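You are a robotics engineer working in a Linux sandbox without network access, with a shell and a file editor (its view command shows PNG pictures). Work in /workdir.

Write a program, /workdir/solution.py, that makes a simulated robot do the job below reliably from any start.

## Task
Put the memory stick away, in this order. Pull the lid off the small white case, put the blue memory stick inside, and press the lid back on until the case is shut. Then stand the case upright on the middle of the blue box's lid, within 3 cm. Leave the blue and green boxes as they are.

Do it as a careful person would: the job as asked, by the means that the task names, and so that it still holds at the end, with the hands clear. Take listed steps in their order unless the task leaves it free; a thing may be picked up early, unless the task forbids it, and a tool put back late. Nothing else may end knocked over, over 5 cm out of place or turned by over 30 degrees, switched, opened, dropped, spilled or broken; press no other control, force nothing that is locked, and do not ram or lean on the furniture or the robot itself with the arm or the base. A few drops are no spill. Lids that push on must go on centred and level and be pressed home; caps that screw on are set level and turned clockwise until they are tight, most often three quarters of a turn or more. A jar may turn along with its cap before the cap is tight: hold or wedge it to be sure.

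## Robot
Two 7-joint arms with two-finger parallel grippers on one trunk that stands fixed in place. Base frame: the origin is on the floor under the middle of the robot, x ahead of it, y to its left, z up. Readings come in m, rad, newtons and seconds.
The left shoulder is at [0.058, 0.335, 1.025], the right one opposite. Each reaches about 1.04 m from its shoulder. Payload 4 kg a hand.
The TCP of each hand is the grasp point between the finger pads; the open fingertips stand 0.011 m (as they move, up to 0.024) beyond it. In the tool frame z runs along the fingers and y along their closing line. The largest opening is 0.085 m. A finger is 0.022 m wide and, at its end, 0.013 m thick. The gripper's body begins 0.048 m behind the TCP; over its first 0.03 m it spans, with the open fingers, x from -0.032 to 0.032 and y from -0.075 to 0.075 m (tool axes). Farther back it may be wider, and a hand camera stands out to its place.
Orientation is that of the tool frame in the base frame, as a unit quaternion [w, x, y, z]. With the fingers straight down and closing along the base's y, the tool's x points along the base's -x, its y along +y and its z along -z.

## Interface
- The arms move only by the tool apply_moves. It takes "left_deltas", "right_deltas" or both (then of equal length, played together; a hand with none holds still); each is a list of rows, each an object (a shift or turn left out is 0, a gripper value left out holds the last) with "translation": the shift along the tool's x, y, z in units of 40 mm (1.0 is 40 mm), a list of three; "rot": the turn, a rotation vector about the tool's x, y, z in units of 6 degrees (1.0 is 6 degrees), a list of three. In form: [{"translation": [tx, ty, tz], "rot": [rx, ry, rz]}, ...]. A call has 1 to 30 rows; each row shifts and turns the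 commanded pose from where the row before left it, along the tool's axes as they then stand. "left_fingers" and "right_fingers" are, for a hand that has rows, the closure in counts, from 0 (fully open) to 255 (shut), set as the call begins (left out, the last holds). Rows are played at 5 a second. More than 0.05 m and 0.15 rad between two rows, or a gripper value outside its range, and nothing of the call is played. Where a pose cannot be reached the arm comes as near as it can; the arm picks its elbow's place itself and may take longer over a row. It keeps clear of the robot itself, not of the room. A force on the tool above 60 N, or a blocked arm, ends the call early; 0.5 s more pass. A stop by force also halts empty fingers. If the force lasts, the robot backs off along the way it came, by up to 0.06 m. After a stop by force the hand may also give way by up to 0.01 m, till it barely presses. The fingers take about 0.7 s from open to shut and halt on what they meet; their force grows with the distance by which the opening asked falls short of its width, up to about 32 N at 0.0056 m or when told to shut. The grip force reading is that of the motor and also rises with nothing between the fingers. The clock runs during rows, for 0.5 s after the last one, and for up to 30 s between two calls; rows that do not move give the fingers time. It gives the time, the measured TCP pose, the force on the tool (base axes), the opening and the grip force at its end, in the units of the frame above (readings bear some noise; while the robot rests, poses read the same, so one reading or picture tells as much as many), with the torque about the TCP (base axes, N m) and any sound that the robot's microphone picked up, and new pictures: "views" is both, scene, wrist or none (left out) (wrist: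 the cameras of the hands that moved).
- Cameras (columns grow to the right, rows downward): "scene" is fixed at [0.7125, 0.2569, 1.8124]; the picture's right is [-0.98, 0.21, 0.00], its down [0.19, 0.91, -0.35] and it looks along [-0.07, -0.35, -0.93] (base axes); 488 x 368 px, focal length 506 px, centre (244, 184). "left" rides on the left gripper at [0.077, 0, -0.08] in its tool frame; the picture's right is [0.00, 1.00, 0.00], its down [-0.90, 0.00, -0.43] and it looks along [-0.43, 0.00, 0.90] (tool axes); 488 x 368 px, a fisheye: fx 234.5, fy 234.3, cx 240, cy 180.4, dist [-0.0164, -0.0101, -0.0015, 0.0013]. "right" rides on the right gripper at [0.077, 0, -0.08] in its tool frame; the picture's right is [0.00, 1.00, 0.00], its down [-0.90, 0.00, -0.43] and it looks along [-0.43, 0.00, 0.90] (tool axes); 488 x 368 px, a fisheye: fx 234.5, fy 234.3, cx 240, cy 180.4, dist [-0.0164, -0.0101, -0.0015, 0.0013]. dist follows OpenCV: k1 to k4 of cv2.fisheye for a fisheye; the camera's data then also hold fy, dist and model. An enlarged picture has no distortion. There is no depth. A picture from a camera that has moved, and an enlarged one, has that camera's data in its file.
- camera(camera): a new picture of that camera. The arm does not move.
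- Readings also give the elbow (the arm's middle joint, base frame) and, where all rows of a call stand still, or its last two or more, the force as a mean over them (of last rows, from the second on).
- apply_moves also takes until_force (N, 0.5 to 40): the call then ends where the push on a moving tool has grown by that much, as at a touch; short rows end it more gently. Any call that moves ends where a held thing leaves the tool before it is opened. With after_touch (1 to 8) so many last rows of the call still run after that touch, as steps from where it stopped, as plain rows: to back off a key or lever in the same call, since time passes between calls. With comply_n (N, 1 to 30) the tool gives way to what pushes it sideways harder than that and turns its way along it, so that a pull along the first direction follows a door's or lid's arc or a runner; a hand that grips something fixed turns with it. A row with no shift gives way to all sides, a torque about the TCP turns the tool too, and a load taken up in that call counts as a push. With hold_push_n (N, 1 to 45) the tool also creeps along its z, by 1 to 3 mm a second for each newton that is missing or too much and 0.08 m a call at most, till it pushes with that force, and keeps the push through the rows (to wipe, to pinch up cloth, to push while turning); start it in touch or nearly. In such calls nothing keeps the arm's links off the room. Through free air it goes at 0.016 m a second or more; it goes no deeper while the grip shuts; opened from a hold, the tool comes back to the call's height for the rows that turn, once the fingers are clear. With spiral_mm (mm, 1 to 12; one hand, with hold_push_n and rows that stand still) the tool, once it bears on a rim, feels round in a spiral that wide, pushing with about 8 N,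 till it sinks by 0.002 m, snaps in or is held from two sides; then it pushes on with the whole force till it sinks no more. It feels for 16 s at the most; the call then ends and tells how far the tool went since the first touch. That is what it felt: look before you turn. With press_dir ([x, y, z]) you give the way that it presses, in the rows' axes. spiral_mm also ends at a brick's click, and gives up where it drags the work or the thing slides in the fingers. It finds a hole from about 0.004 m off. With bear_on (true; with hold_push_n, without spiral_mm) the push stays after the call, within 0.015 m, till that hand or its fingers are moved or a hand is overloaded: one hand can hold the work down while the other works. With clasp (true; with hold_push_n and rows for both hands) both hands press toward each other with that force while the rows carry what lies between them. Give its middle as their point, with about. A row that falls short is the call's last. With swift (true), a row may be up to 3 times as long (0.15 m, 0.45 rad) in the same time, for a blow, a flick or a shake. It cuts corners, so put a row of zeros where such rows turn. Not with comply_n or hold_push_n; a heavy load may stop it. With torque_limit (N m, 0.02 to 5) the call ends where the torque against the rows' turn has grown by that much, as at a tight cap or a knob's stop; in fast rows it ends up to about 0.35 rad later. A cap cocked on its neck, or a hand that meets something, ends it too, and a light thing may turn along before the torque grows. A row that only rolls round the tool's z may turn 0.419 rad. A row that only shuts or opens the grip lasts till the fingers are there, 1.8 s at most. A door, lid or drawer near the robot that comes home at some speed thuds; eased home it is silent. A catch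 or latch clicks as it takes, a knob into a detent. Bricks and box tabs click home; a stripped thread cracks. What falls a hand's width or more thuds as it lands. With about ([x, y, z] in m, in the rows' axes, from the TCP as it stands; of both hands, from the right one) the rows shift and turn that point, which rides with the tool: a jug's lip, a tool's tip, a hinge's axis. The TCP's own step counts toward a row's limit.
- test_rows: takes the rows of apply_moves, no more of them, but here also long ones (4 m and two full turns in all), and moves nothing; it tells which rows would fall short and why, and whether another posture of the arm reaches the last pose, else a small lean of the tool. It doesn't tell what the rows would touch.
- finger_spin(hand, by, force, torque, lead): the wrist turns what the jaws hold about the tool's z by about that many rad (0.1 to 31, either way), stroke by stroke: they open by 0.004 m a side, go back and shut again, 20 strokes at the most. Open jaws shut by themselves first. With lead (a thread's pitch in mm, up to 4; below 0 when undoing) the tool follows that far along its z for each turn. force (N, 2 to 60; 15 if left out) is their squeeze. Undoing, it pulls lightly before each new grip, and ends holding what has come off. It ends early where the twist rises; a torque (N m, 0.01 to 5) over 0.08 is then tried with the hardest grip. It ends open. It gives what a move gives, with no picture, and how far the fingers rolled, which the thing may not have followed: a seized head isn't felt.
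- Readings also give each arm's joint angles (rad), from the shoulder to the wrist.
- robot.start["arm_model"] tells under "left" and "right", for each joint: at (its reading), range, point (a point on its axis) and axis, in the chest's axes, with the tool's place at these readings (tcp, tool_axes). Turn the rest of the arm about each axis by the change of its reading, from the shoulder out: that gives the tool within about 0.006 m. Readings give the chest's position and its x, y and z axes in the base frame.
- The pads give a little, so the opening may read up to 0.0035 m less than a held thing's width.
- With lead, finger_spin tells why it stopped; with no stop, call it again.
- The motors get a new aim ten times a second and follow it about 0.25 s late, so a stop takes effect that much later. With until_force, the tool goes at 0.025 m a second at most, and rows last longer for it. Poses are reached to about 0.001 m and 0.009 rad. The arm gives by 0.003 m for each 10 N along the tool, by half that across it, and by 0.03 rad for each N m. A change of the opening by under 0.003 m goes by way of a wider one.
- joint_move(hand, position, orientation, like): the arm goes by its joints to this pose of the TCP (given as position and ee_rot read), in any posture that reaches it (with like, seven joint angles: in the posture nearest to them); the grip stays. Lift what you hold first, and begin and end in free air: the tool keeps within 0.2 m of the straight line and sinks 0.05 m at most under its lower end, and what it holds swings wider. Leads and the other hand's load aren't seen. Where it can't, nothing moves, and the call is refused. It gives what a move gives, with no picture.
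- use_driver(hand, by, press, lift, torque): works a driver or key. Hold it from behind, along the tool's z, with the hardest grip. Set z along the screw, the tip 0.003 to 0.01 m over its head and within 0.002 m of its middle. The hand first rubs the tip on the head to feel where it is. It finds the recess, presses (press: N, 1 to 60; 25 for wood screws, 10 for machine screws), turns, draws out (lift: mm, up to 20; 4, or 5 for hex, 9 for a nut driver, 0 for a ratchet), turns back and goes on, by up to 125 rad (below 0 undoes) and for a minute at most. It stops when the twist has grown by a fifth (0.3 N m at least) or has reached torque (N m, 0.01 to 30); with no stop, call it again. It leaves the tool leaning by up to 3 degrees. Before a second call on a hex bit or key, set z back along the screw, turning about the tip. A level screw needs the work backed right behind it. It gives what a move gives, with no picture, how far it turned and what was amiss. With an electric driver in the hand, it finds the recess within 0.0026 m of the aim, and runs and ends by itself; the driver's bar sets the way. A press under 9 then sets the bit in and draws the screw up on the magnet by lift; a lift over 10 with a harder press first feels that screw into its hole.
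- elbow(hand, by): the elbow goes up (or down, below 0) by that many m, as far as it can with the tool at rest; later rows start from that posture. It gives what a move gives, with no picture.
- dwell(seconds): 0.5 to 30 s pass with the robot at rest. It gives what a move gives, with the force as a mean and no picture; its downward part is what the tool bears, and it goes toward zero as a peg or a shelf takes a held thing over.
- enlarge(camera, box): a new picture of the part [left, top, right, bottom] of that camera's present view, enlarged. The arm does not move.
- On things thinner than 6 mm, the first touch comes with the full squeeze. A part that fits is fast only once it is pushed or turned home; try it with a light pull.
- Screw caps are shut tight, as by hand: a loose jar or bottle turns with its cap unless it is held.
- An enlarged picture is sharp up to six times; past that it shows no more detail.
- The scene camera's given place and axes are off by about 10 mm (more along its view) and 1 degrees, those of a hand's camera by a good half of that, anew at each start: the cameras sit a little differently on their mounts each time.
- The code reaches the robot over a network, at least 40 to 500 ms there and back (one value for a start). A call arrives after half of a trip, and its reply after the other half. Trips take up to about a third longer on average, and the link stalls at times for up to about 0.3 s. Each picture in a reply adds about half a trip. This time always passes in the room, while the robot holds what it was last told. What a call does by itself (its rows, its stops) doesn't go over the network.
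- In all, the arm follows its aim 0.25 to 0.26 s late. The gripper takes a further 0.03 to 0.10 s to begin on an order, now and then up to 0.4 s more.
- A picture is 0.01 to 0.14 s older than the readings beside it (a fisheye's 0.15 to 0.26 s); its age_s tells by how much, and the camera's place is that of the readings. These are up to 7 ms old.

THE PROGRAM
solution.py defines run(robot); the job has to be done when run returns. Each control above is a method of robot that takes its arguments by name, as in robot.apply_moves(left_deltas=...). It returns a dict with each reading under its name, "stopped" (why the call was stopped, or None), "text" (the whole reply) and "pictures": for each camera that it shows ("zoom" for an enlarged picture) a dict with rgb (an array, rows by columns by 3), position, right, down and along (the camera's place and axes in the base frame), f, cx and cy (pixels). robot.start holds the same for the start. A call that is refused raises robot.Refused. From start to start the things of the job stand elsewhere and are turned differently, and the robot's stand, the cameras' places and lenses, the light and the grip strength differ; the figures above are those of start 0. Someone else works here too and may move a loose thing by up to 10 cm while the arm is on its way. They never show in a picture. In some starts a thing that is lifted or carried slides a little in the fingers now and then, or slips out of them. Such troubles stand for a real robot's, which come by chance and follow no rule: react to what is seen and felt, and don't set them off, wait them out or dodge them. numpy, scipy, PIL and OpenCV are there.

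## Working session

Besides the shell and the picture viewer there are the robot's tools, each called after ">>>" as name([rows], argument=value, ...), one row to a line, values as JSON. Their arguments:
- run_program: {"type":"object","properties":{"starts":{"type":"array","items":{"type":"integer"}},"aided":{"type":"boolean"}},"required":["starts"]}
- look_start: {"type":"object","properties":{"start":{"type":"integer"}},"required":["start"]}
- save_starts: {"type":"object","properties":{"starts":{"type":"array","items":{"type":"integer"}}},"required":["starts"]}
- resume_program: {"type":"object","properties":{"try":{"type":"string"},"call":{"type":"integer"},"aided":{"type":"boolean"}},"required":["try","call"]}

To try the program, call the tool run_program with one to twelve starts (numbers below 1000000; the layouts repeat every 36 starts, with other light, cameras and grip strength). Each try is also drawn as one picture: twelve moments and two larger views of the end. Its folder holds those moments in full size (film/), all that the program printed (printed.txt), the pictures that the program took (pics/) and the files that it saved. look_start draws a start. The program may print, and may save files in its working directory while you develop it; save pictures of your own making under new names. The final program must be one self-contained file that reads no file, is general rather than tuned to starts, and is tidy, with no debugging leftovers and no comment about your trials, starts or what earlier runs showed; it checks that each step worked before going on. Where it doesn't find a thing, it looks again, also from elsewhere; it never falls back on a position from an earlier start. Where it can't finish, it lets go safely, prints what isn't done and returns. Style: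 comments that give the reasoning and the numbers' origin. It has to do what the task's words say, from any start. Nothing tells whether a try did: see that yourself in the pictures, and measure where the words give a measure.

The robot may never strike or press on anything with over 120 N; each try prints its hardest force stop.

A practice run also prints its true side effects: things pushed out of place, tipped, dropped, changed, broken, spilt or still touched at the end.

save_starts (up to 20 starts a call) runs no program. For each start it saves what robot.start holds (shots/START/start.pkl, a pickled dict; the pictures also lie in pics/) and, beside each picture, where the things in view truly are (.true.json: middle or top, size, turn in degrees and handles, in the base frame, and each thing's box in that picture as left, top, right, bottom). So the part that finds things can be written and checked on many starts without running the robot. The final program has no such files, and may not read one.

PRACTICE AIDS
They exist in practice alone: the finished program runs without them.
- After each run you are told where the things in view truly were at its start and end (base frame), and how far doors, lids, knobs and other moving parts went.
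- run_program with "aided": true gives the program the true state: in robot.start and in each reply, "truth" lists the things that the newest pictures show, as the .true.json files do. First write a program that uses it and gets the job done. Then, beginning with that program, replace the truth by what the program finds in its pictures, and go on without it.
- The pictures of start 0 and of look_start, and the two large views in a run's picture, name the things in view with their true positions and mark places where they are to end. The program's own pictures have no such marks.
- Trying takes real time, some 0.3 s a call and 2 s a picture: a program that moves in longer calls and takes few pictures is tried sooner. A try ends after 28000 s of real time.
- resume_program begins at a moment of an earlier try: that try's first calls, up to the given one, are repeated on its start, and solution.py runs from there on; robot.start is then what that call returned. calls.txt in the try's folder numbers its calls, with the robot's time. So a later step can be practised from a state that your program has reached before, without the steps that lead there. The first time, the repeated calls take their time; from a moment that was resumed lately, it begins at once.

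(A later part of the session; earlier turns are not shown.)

```bash
cd /workdir && cat src/e_hands.py
```

```text
# ---------------------------------------------------------------------------- grips
# The tool's pose in a thing's frame, and the thing's width between the pads.
Grip = collections.namedtuple('Grip', 'pose width')


def side_grips(pitch, height, back):
    """Grips on the case's body from its four sides, the two across its width first."""
    length, width, _ = SIZE['open case']
    return [Grip(standing((0, 0, 0), yaw) @ pointing((-back, 0, height), 0, np.radians(pitch)), across)
            for yaw, across in ((0, width), (np.pi, width), (QUARTER, length), (-QUARTER, length))]


def top_grips(x, z, width, yaws=(0, np.pi), rest=pose(), leans=(0, 20, -20, 35)):
    """Grips from above at x, straight ones first, with the pads' lowest corner at z.

    Leaning farther toward its camera, the hand would see a flat thing nearly edge on.
    """
    grips = []
    for lean, yaw in itertools.product(np.radians(leans), yaws):
        T = pointing((0, 0, 0), yaw, QUARTER - lean)
        tip = np.array([x, 0, z + 0.011 * abs(np.sin(lean))])
        grips.append(Grip(inverse(rest) @ moved(T, tip - placed(T, fingertip(width) * UP)), width))
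    return grips


def stick_grips(rest, width):
    """Near an end, with the camera at that end: turned to hang, the stick has it uppermost."""
    return top_grips(-0.021, 0.001, width, [np.pi], rest) + top_grips(0.010, 0.001, width, [0], rest)


def rolled(grips):
    return [Grip(grip.pose @ pose(turn=np.pi * UP), grip.width) for grip in grips]


def ajar(grip):
    """An opening with 14 mm to spare on each side."""
    return min(grip.width + 0.028, WIDE_OPEN)


# The hand's housing is 53 mm thick at 80 mm behind the TCP. At 17 degrees it clears the table
# by 9 mm and the fingers stay below the lid; at 30 degrees it also clears the stick and the lid.
STEADY = side_grips(17, 0.036, 0.012)[:2]
BODY_GRIPS = side_grips(30, 0.030, 0.018) + side_grips(17, 0.036, 0.012)
TUMBLED = rolled(BODY_GRIPS + side_grips(-30, 0.045, 0.018))    # for a case on its side or head
ENDS = (QUARTER, -QUARTER)                  # a grip on the two ends suits what lies alongside the boxes
TIPPING = [top_grips(x, 0.001, 0.041, [yaw], OVERTURNED, [60])[0] for x, yaw in ((-0.007, 0), (0.007, np.pi))]
GRIPS = {'shut case': BODY_GRIPS + TUMBLED + top_grips(0, 0.055, 0.041),
         'open case': BODY_GRIPS + TUMBLED + top_grips(0, 0.051, 0.034),
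         'lid': [grip for rest in RESTS['lid'] for grip in top_grips(0, 0.001, 0.041, rest=rest)
                 + top_grips(0, 0.001, 0.058, ENDS, rest)] + TIPPING,
         'stick': stick_grips(pose(), 0.018) + top_grips(0, 0.001, 0.058, ENDS)
         + [grip for rest in (RESTS['stick'][1], RESTS['stick'][1] @ pose(0.009 * UP, (np.pi, 0, 0)))
            for grip in stick_grips(rest, 0.009)]
         + [grip for rest in RESTS['stick'][2:]
            for grip in top_grips(middle('stick', rest)[0], 0.040, 0.018, rest=rest)]}

# ---------------------------------------------------------------------------- handling things
# A thing to be moved. goals(arm, grip) lists poses for it, the best first. They may lie on
# or in a target, which is looked at again while the thing waits `rise` above and `aside`.
Errand = collections.namedtuple('Errand', 'name goals target rise aside', defaults=(None, 0.016, 0.0))

MARGINS = (0.02, 0.008, 0.002)              # room round the hand: ample, enough, the least
SAG = 0.02                                  # the case can slide that far before its lid meets the pads
STANDOFF = 0.07                             # from here the open fingers are clear of any thing


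class Hands:
    """Picks things up, carries them and sets them down, clear of everything else."""

    def __init__(self, robot):
        self.troubles = (Setback, robot.Refused)
        self.left, self.right = Arm(robot, 'left'), Arm(robot, 'right')
        self.eyes = Eyes(robot, {'left': self.left, 'right': self.right})
        self.at = self.eyes.at
        self.barred = []                    # (arm, pose) that the arm was not able to get to

    def other(self, arm):
        return self.right if arm is self.left else self.left

    # ---- room
    def things(self, *without):
        return [(T, thing_box(name)) for name, T in self.at.items() if name not in without]

    def clear(self, arm, T, opening, margin, *without):
        """Whether the hand can be at T. The other hand counts only if it cannot be sent home."""
        if arm.spare_reach(T) < 0.01 or any(
                arm is owner and distance(T, S) < 0.03 and angle(T, S) < 0.15 for owner, S in self.barred):
            return False
        points, pads = hand_skin(round(opening * 1000))
        points, other = placed(T, points), self.other(arm)
        return (points[:pads, 2].min() > self.eyes.table - 0.001 and points[pads:, 2].min() > self.eyes.table + 0.005
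                and gap(points, self.things(*without) + (other.boxes() if other.grip else [])) > margin)

    def suits(self, arm, T, grip, margin, *without):
        """Whether the hand can hold a thing at T, and come and go along its fingers."""
        stages = ((0, grip.width), (STANDOFF, ajar(grip)), (0, ajar(grip)))
        return all(self.clear(arm, backed(T @ grip.pose, by), opening, margin, *without) for by, opening in stages)

    def places(self, name, near, rests=(pose(),)):
        """Poses for a thing on free table, nearest to a pose first, and rather not by the edge."""
        found, others, heading = [], self.things(name), bearing(near[:3, 1]) - QUARTER
        for x, y in itertools.product(np.arange(0.36, 0.76, 0.025), np.arange(-0.3, 0.31, 0.025)):
            point = np.array([x, y, self.eyes.table])
            inland = self.eyes.inland(point)
            if inland > 0.06 and gap(point[None], others) > 0.07:
                cost = np.hypot(*(point - near[:3, 3])[:2]) + 2 * max(0, 0.11 - inland)
                found += [(cost + 0.05 * abs(np.sin(turn)) + 0.001 * abs(turn), standing(point, heading + turn))
                          for turn in np.radians(np.arange(-180, 180, 22.5))]
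        return [T @ rest for rest in rests for _, T in sorted(found, key=lambda place: place[0])]

    def to_table(self, name, places):
        """An errand to one of these places. They follow what is learnt of the table's height."""
        table = self.eyes.table
        return Errand(name, lambda arm, grip: [moved(T, (self.eyes.table - table) * UP) for T in places])

    # ---- planning
    def goal(self, arm, grip, errand, margins):
        """The first goal that the arm can serve with this grip, at the widest margin, or None."""
        without = (errand.name, errand.target) if errand.target in WHITE else (errand.name,)
        return next((T for margin, T in itertools.product(margins, errand.goals(arm, grip))
                     if self.suits(arm, T, grip, margin, *without)), None)

    def plan(self, errand, start):
        """A free arm and a grip that suit the thing both at `start` and at a goal, or None.

        The cost weighs room, the grip's rank and the arm's ease. The left hand is the case's.
        """
        usual = self.left if errand.name.endswith('case') else self.right
        # Rather than squeeze past the hand that holds the case, that hand lets go.
        margins = list(zip(MARGINS, (0, 1, 4)))[:2 if self.left.grip else 3]
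        options = [(squeeze + rank // 2 * 0.5 + 0.5 * (arm is not usual) + arm.strain(start @ grip.pose), arm, grip, margin)
                   for arm in (self.left, self.right) if not arm.grip
                   for rank, grip in enumerate(GRIPS[errand.name]) for margin, squeeze in margins]
        least, best = np.inf, None
        for cost, arm, grip, margin in sorted(options, key=lambda option: option[0]):
            if cost < least and self.suits(arm, start, grip, margin, errand.name):
                goal = self.goal(arm, grip, errand, [margin])
                if goal is not None:
                    twist = arm.angles(goal @ grip.pose)[0] - arm.angles(start @ grip.pose)[0]
                    cost += arm.strain(goal @ grip.pose) + 0.2 * abs(twist)
                    if cost < least:
                        least, best = cost, (arm, grip)
        return best

    def stopover(self, errand):
        """An errand that leaves the thing where a second grip can take it on to its goal."""
        name, margin = errand.name, MARGINS[1]
        ways = list(itertools.product((self.left, self.right), GRIPS[name]))
        first = [(arm, grip) for arm, grip in ways if self.suits(arm, self.at[name], grip, MARGINS[2], name)]
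        second = [(arm, grip) for arm, grip in ways if self.goal(arm, grip, errand, [margin]) is not None]
        for T in self.places(name, pose((0.55, 0, 0)), RESTS[name][:1 if name == 'stick' else 3]):
            if all(any(self.suits(arm, T, grip, margin, name) for arm, grip in leg) for leg in (first, second)):
                return self.to_table(name, [T])
        raise Setback(f'no hand can take the {name} where it has to go')

    # ---- moving through free air
    def travel(self, arm, goal, opening=None, onward=()):
        """Go by the lowest route with ample room, else with enough, or what its two ends allow."""
        if not self.other(arm).grip and goal is not arm.home:
            self.park(self.other(arm))
        if distance(arm.aim, goal) > 0.1 or angle(arm.aim, goal) > 0.5:
            if arm.wound_up() and not arm.grip and goal is not arm.home:
                self.park(arm)
            if arm.aim[2, 2] < -0.8:        # with level fingers a low elbow is the better posture
                arm.raise_elbow()
        obstacles = self.things() + self.other(arm).boxes()
        hand = hand_skin(round(max(arm.opening, opening or 0) * 1000))[0]
        load = placed(inverse(arm.grip.pose), skin(thing_box(arm.load))) if arm.load else hand[:0]

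        def room(T):
            """Round hand and load, and round the load should it slide down between the pads."""
            there = placed(T, np.vstack([hand, load]))
            return np.array([min(gap(there, obstacles), there[:, 2].min() - self.eyes.table + 0.008),
                             gap(placed(T, load) - SAG * UP, obstacles)])

        ends = [(T, room(T) - 0.002) for T in (arm.aim, goal)]

        def free(T, margin):
            near_ends = np.min([least + 0.25 * distance(T, end) for end, least in ends], axis=0)
            return (room(T) > np.minimum(margin, near_ends)).all()

        routes = (path for margin in MARGINS[:2] for path in arm.routes(goal)
                  if all(arm.spare_reach(T) > -0.01 for T in path[3:-1])
                  and all(free(T, margin) for T in divided(arm.aim, path, 0.02, 0.15)))
        for path in itertools.islice(routes, 8):
            if arm.can_follow(path + list(onward)):
                arm.follow(path, 0.025 if arm.load else 0.035, opening=opening)
                return
        self.barred.append((arm, goal))
        raise Setback(f'the {arm.side} arm finds no free way')

    def park(self, arm):
        if distance(arm.aim, arm.home) > 0.01 or angle(arm.aim, arm.home) > 0.1:
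            try:
                self.travel(arm, arm.home, WIDE_OPEN)
            except self.troubles:
                arm.unwind()
            if arm.wound_up():
                arm.unwind()

    def look_from(self, arm, point, pitch, reach):
        """Aim the hand's camera at a point from `reach` away, if there is room for that."""
        for turn in np.radians([0, 30, -30, 60, -60, 90, -90]):
            T = pointing((0, 0, 0), bearing(point - arm.shoulder) + turn, np.radians(pitch))
            T = moved(T, point - placed(T @ self.eyes.mounts[arm.side], reach * UP))
            if self.clear(arm, T, WIDE_OPEN, 0.025):
                self.travel(arm, T, WIDE_OPEN)
                return True
        return False

    # ---- looking
    def see(self, name, cameras, every=False):
        if not self.eyes.locate(name, cameras, every):
            raise Setback(f'the {name} is not to be seen')
        return self.at[name]

    def outlooks(self):
        """Change the cameras' views step by step, beginning with the hands that may be in the way."""
        yield
        self.let_go()
        yield
        for spot in ((0, 0, 0), (0.05, 0.2, 0), (-0.1, 0, 0), (0.05, -0.2, 0)):
            for arm in (self.right, self.left):
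                if self.look_from(arm, AHEAD + spot, 50, 0.42):
                    yield

    def find(self, *names):
        """Find a thing, from more places if need be. Of several names, the best fitting one holds."""
        for _ in self.outlooks():
            evidence = {name: self.eyes.locate(name, CAMERAS, every=True) for name in names}
            best = max(names, key=evidence.get)
            if evidence[best]:
                for name in set(names) - {best}:
                    self.at.pop(name, None)
                return best
        raise Setback(f'the {names[0]} is nowhere to be seen')

    # ---- taking
    def grasp(self, arm, name, grip):
        """Close in on a thing, with a look at each stage. False if it was moved on the way."""
        planned = self.at[name]
        self.travel(arm, backed(planned @ grip.pose, STANDOFF), ajar(grip), [planned @ grip.pose])
        outside = arm.aim
        self.see(name, (arm.side, 'scene', self.other(arm).side), every=name != 'stick')
        for by in (0.03, 0, 0):
            if distance(self.at[name], planned) > 0.015 or angle(self.at[name], planned) > 0.2:
                arm.follow([outside], 0.01)
                return False
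            if arm.feel(arm.toward(backed(self.at[name] @ grip.pose, by)), 4, 0.004):
                raise Setback(f'the {arm.side} hand touched something on its way to the {name}')
            self.eyes.locate(name, (arm.side, 'scene'))
        arm.grip = grip
        arm.fingers(0)
        if abs(arm.opening - grip.width) > 0.004:
            raise Setback(f'the {arm.side} fingers did not close on the {name}')
        self.eyes.locate(name, (arm.side,))     # the pads have centred it
        arm.grip = Grip(inverse(self.at[name]) @ arm.pose, grip.width)
        return True

    def lift(self, arm, name):
        arm.load = name
        del self.at[name]
        arm.follow([moved(arm.aim, 0.016 * UP)], 0.006)

    def fetch(self, errand):
        """Pick a thing up in a way that suits its errand. Returns the arm that has it."""
        for _ in range(6):
            plan = self.plan(errand, self.at[errand.name])
            if plan and self.grasp(plan[0], errand.name, plan[1]):
                self.lift(plan[0], errand.name)
                return plan[0]
            if not plan and self.left.grip:
                self.release(self.left)
            elif not plan:
                halfway = self.stopover(errand)
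                self.put(self.fetch(halfway), halfway)
        raise Setback(f'the {errand.name} does not stay where it was seen')

    # ---- bringing
    def weigh_up(self, arm):
        """Make sure of the load, and note how it has slid between the pads."""
        if abs(arm.opening - arm.grip.width) > 0.004:
            raise Setback(f'the {arm.load} has slipped from its grip')
        found = self.eyes.glimpse(arm.load, arm.side, arm.pose @ inverse(arm.grip.pose))
        if found:
            arm.grip = Grip(inverse(found.pose) @ arm.pose, arm.grip.width)

    def carry(self, arm, errand):
        """Bring the load up to a goal, till a look at both changes nothing. Returns that goal."""
        self.weigh_up(arm)
        for looks in range(6):
            goal = self.goal(arm, arm.grip, errand, MARGINS)
            if goal is None and self.other(arm).grip:
                self.release(self.other(arm))
                goal = self.goal(arm, arm.grip, errand, MARGINS)
            if goal is None:
                raise Setback(f'the {arm.side} hand cannot bring the {errand.name} to its place')
            tool = goal @ arm.grip.pose
            side = tool[:3, 1] * np.sign(tool[:3, 1] @ (arm.shoulder - tool[:3, 3]))
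            standby = moved(tool, errand.rise * UP + errand.aside * side)
            if looks and distance(arm.aim, standby) < 0.006 and angle(arm.aim, standby) < 0.1:
                return goal
            self.travel(arm, standby, onward=[tool])
            self.weigh_up(arm)
            if errand.target == 'blue box':     # too near for the hand's own camera
                self.see(errand.target, ('scene', self.other(arm).side))
            elif errand.target and not self.other(arm).grip or errand.aside:
                self.see(errand.target, (arm.side, self.other(arm).side, 'scene'))
        raise Setback(f'the {errand.name} does not come to rest over its place')

    def put(self, arm, errand):
        """Carry the load to a goal, lower it till it is borne, let go and look at it."""
        goal = self.carry(arm, errand)
        if not arm.feel(arm.toward(moved(goal @ arm.grip.pose, -0.012 * UP)), 2.5, 0.0012):
            raise Setback(f'nothing bears the {errand.name}')
        self.at[errand.name] = goal
        self.release(arm)
        self.see(errand.name, (arm.side, 'scene', self.other(arm).side), every=True)

    def shift(self, name, places):
        errand = self.to_table(name, places)
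        self.put(self.fetch(errand), errand)

    # ---- letting go
    def release(self, arm):
        """Open the fingers and draw them back the way they point."""
        if arm.grip:
            arm.fingers(ajar(arm.grip))
        arm.grip = arm.load = None
        arm.play(between(arm.aim, moved(backed(arm.aim, STANDOFF), 0.008 * UP), 0.012, 1))

    def unload(self, arm):
        """Set a load down on free table or, failing that, straight below."""
        try:
            arm.follow([moved(arm.aim, 0.03 * UP)], 0.006)
            places = self.places(arm.load, arm.pose @ inverse(arm.grip.pose), RESTS[arm.load][:3])
            self.put(arm, self.to_table(arm.load, places))
        except self.troubles:
            if arm.load and arm.opening > 0.004:
                arm.play(between(arm.aim, moved(arm.aim, -0.3 * UP), 0.003, 1), until_force=2.5)

    def let_go(self):
        """Put down what is carried, let go of what is held, and send both hands home."""
        for arm in (self.right, self.left):
            arm.wait()
            if arm.load and arm.opening > 0.004:
                self.unload(arm)
            if arm.grip or arm.pose[2, 3] < self.eyes.table + 0.12:
                self.release(arm)
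        for arm in (self.right, self.left):
            try:
                self.park(arm)
            except self.troubles as trouble:
                print(f'Setback: {trouble}.')
```

```bash
cd /workdir && cat src/f_job.py
```

```text
# ---------------------------------------------------------------------------- the job
ATTEMPTS = 10
LID_GRIPS = top_grips(0, LID_SEAT + 0.001, 0.041)[:2]       # on the shut case, to go with STEADY


def turned(arm, grip, point, T=pose()):
    """A pose at a point, at every turn about the vertical; first where the fingers point a little inward."""
    poses = [standing(point, yaw) @ T for yaw in np.radians(np.arange(0, 360, 15))]
    return sorted(poses, key=lambda S: abs(arm.angles(S @ grip.pose)[0] - 0.6 * arm.inward))


class Job(Hands):
    """The steps of the job. After a setback they are taken up from what the cameras show."""

    def __init__(self, robot):
        super().__init__(robot)
        self.filled = False                 # the stick was let go inside the case
        self.shut = False                   # and the lid was pressed home over it
        self.touched = False                # the shut case's height was felt

    def work(self):
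        self.survey()
        if 'shut case' in self.at and not self.shut:
            self.open_case()
        if 'open case' in self.at:
            self.fill_case()
            self.close_case()
        self.deliver()

    def undone(self):
        steps = ['put the stick into the case'] * (not self.filled) + ['shut the case'] * (not self.shut)
        return ', '.join(steps + ['stand the case on the blue box'])

    # ---- what is where
    def survey(self):
        self.find('blue box')
        if self.eyes.table_outline is None:
            self.eyes.find_table()
            self.eyes.find_button()
        if not self.eyes.locate('green box', CAMERAS, every=True):
            self.at['green box'] = moved(self.at['blue box'], -SIZE['green box'][2] * UP)   # it bears the blue one
        if self.find('shut case', *['open case'] * self.touched) == 'open case':
            self.shut = False
            self.find('lid')
        else:
            self.at.pop('lid', None)
        if not self.touched:
            self.find('stick')
        elif not self.shut and not self.eyes.locate('stick', CAMERAS, every=True):
            self.at.pop('stick', None)

    # ---- holding the case
    def steadying(self, name, T, margin, play):
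        """The STEADY grip that suits the case at T and leaves its top to the right hand, or None.

        The left arm is at ease with its fingers 0.9 rad inward, give or take the `play`.
        """
        if upright(T) and T[2, 3] < self.eyes.table + 0.01:
            for grip, lid_grip in zip(STEADY, LID_GRIPS):
                if (abs(self.left.angles(T @ grip.pose)[0] + 0.9) < play
                        and self.right.spare_reach(backed(T @ lid_grip.pose, STANDOFF)) > margin
                        and self.suits(self.left, T, grip, margin, name)
                        and self.suits(self.right, T, lid_grip, margin, name)):
                    return grip
        return None

    def settle(self, name):
        """Shift the case, if need be, to where both hands reach it. Returns its STEADY grip."""
        for _ in range(4):
            grip = self.steadying(name, self.at[name], 0.012, 0.55)
            if grip:
                return grip
            places = self.places(name, self.at[name])
            spots = (T for room in ((0.03, 0.3), (0.02, 0.42)) for T in places if self.steadying(name, T, *room))
            spots = list(itertools.islice(spots, 60))
            loose = sorted({'stick', 'lid'} & set(self.at), key=lambda thing: -self.at[thing][1, 3])
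            if spots or not loose:
                self.shift(name, spots)
            else:                           # what lies in the left hand's way goes to the right
                self.shift(loose[0], self.places(loose[0], pose((0.6, -0.3, 0)), RESTS[loose[0]][:2]))
        raise Setback(f'the {name} does not stay where it was put')

    def steady(self, name):
        """Hold the case on the table with the left hand."""
        if not any(self.left.grip or self.grasp(self.left, name, self.settle(name)) for _ in range(4)):
            raise Setback(f'the {name} does not stay where it was seen')

    def get_bearings(self, arm, name):
        """A close look from another side than the grasp's shows how the hand's camera sits."""
        if self.look_from(arm, middle(name, self.at[name]), 60, 0.24):
            self.see(name, (arm.side, 'scene', self.other(arm).side), every=True)

    def tap(self, arm, force=2.5):
        """Come down on the lid's middle with shut fingertips. Returns the height where they stop."""
        tips = top('shut case', self.at['shut case']) + fingertip(0) * UP
        T = pointing(tips, bearing(arm.pose[:3, 0]))
        arm.follow([arm.toward(moved(T, 0.014 * UP))], 0.01, opening=0)
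        if not arm.feel(arm.toward(moved(T, -0.02 * UP)), 2.5):
            raise Setback('the lid is not where it was seen')
        height = arm.pose[2, 3] - fingertip(0)
        if force > 2.5:
            arm.feel(moved(arm.aim, -0.02 * UP), force)
        arm.follow([moved(T, 0.014 * UP)], 0.005)
        return height

    # ---- the steps
    def open_case(self):
        arm = self.right
        if not self.touched:
            self.park(self.left)
            self.get_bearings(self.left, 'shut case')
        self.steady('shut case')
        grip = max(LID_GRIPS, key=lambda grip: grip.pose[:3, 0] @ self.left.grip.pose[:3, 2])
        if not self.touched:
            self.get_bearings(arm, 'shut case')
            self.travel(arm, backed(self.at['shut case'] @ grip.pose, STANDOFF), ajar(grip))
            self.see('shut case', ('right', 'left', 'scene'), every=True)
            self.eyes.touched_table(self.tap(arm) - SIZE['shut case'][2])
            self.touched = True
        if not self.grasp(arm, 'shut case', grip):
            raise Setback('the case moved in the left hand')
        # The lid comes off at about 6 N, within 10 mm; 2 mm a row keep the jerk small.
        arm.load, arm.grip = 'lid', Grip(moved(arm.grip.pose, -LID_SEAT * UP), grip.width)
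        self.at['open case'] = self.at.pop('shut case')
        arm.follow([moved(arm.aim, 0.022 * UP)], 0.002)
        places = self.places('lid', arm.pose @ inverse(arm.grip.pose))
        self.put(arm, self.to_table('lid', places))
        self.see('open case', CAMERAS[::-1])

    def over_opening(self, arm, grip):
        """The stick hanging in the case's middle by its held end, the pads 4 mm above the rim."""
        if grip.width > 0.03:               # held lengthwise
            return []
        hand, pads = hand_skin(round(ajar(grip) * 1000))
        hand = placed(grip.pose, hand)
        hang = pose(turn=(0, -np.sign(hand[:pads, 0].mean()) * QUARTER, 0)) @ pose(-middle('stick', pose()))
        hand = placed(hang, hand)
        lowest = hand[np.hypot(hand[:, 0], hand[:, 1]) < 0.045, 2].min()    # of what is over the case
        return turned(arm, grip, top('open case', self.at['open case']) + (0.004 - lowest) * UP, hang)

    def look_inside(self):
        """Look straight down into the case: the camera is tilted 25 degrees from the fingers."""
        for arm in (self.right, self.left):
            if not arm.grip and self.look_from(arm, top('open case', self.at['open case']), 65, 0.19):
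                self.see('open case', (arm.side, 'scene'))
                self.filled = self.eyes.stick_inside(arm.side)
                return self.filled
        raise Setback('no hand can look into the case')

    def fill_case(self):
        if not self.left.grip:
            self.settle('open case')
        if 'stick' not in self.at and self.look_inside():
            return
        self.filled = False
        self.find('stick')
        # Its lower end hangs 35 mm deep at the goal, so it waits 50 mm higher, and more in case it slides.
        errand = Errand('stick', self.over_opening, 'open case', rise=0.05 + SAG)
        arm = self.fetch(errand)
        tool = self.carry(arm, errand) @ arm.grip.pose
        arm.follow([arm.toward(moved(tool, errand.rise * UP))], 0.005)
        if arm.feel(arm.toward(tool), 3, 0.003) and arm.pose[2, 3] > tool[2, 3] + 0.015:
            raise Setback('the stick met the rim')
        self.release(arm)
        if not self.look_inside():
            raise Setback('the stick is not in the case')

    def on_rim(self, arm, grip):
        """The lid's two poses on the case, for a grip across it that is straight enough to press with."""
        seat = moved(self.at['open case'], LID_SEAT * UP)
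        suitable = -grip.pose[2, 2] > np.cos(np.radians(15)) and grip.width < 0.05
        return [seat, seat @ half_turn('lid')] if suitable else []

    def turn_lid_over(self):
        """No grip can turn an upturned lid all the way. So it is stood on its end and let tip.

        Its weight takes it over from 13 degrees past upright; it is let go at 25.
        """
        leaning = pose(turn=(0, np.radians(115), 0)) @ pose((-0.029, 0, -SIZE['lid'][2])) @ OVERTURNED
        self.shift('lid', self.places('lid', self.at['lid'], [leaning, leaning @ half_turn('lid')]))
        if not upright(self.at['lid']):
            raise Setback('the lid still lies upside down')

    def close_case(self):
        self.find('lid')
        if not upright(self.at['lid']):
            self.turn_lid_over()
        self.steady('open case')
        # The lid waits beside the case, where it hides nothing of the rim.
        errand = Errand('lid', self.on_rim, 'open case', rise=0.02, aside=0.06)
        arm = self.fetch(errand)
        # The lid finds its seat from 2 mm off. There it bears 1 to 3 mm high, on the rim 5 mm.
        for x, y in ((0, 0), (0, 0), (0.002, 0), (-0.002, 0), (0, 0.002), (0, -0.002)):
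            tool = self.carry(arm, errand) @ pose((x, y, 0)) @ arm.grip.pose
            arm.follow([moved(tool, errand.rise * UP)], 0.012)
            arm.feel(arm.toward(moved(tool, 0.009 * UP)), 3, 0.003)
            arm.heard = ''
            arm.feel(arm.toward(moved(tool, -0.008 * UP)), 3)
            if arm.pose[2, 3] < tool[2, 3] + 0.0042:
                arm.feel(moved(arm.aim, -0.02 * UP), 13)    # it snaps at 11 N and slides in the pads from 15 N
            if 'snap' in arm.heard:
                break
            arm.follow([moved(tool, errand.rise * UP)], 0.004)
        else:
            raise Setback('the lid does not find its seat')
        self.at['shut case'] = self.at.pop('open case')
        self.release(arm)
        self.see('shut case', (arm.side, self.other(arm).side, 'scene'))
        self.tap(arm, 20)
        if self.tap(arm) > self.eyes.table + SIZE['shut case'][2] + 0.0012:
            raise Setback('the lid stands higher than it did at first')
        self.shut = True
        self.release(arm)

    def on_box(self, arm, grip):
        return turned(arm, grip, top('blue box', self.at['blue box']))

    def delivered(self):
        """Whether the case stands on the box's middle; 2 of the 3 cm, as the cameras may be off."""
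        case = self.at['shut case']
        return upright(case) and distance(case, pose(top('blue box', self.at['blue box']))) < 0.02

    def deliver(self):
        errand = Errand('shut case', self.on_box, 'blue box', rise=0.016 + SAG)
        if self.left.grip:
            self.lift(self.left, 'shut case')
            self.put(self.left, errand)
        elif not self.delivered():
            self.put(self.fetch(errand), errand)
        self.let_go()
        self.see('blue box', CAMERAS, every=True)
        self.see('shut case', CAMERAS, every=True)
        if not self.delivered():
            raise Setback('the case does not stand on the middle of the box')


def run(robot):
    job = Job(robot)
    for _ in range(ATTEMPTS):
        try:
            job.work()
            print('Done: the stick is in the shut case, which stands on the blue box.')
            return
        except job.troubles as trouble:
            print(f'Setback: {trouble}.')
            job.let_go()
    print(f'Not done: {job.undone()}.')
```

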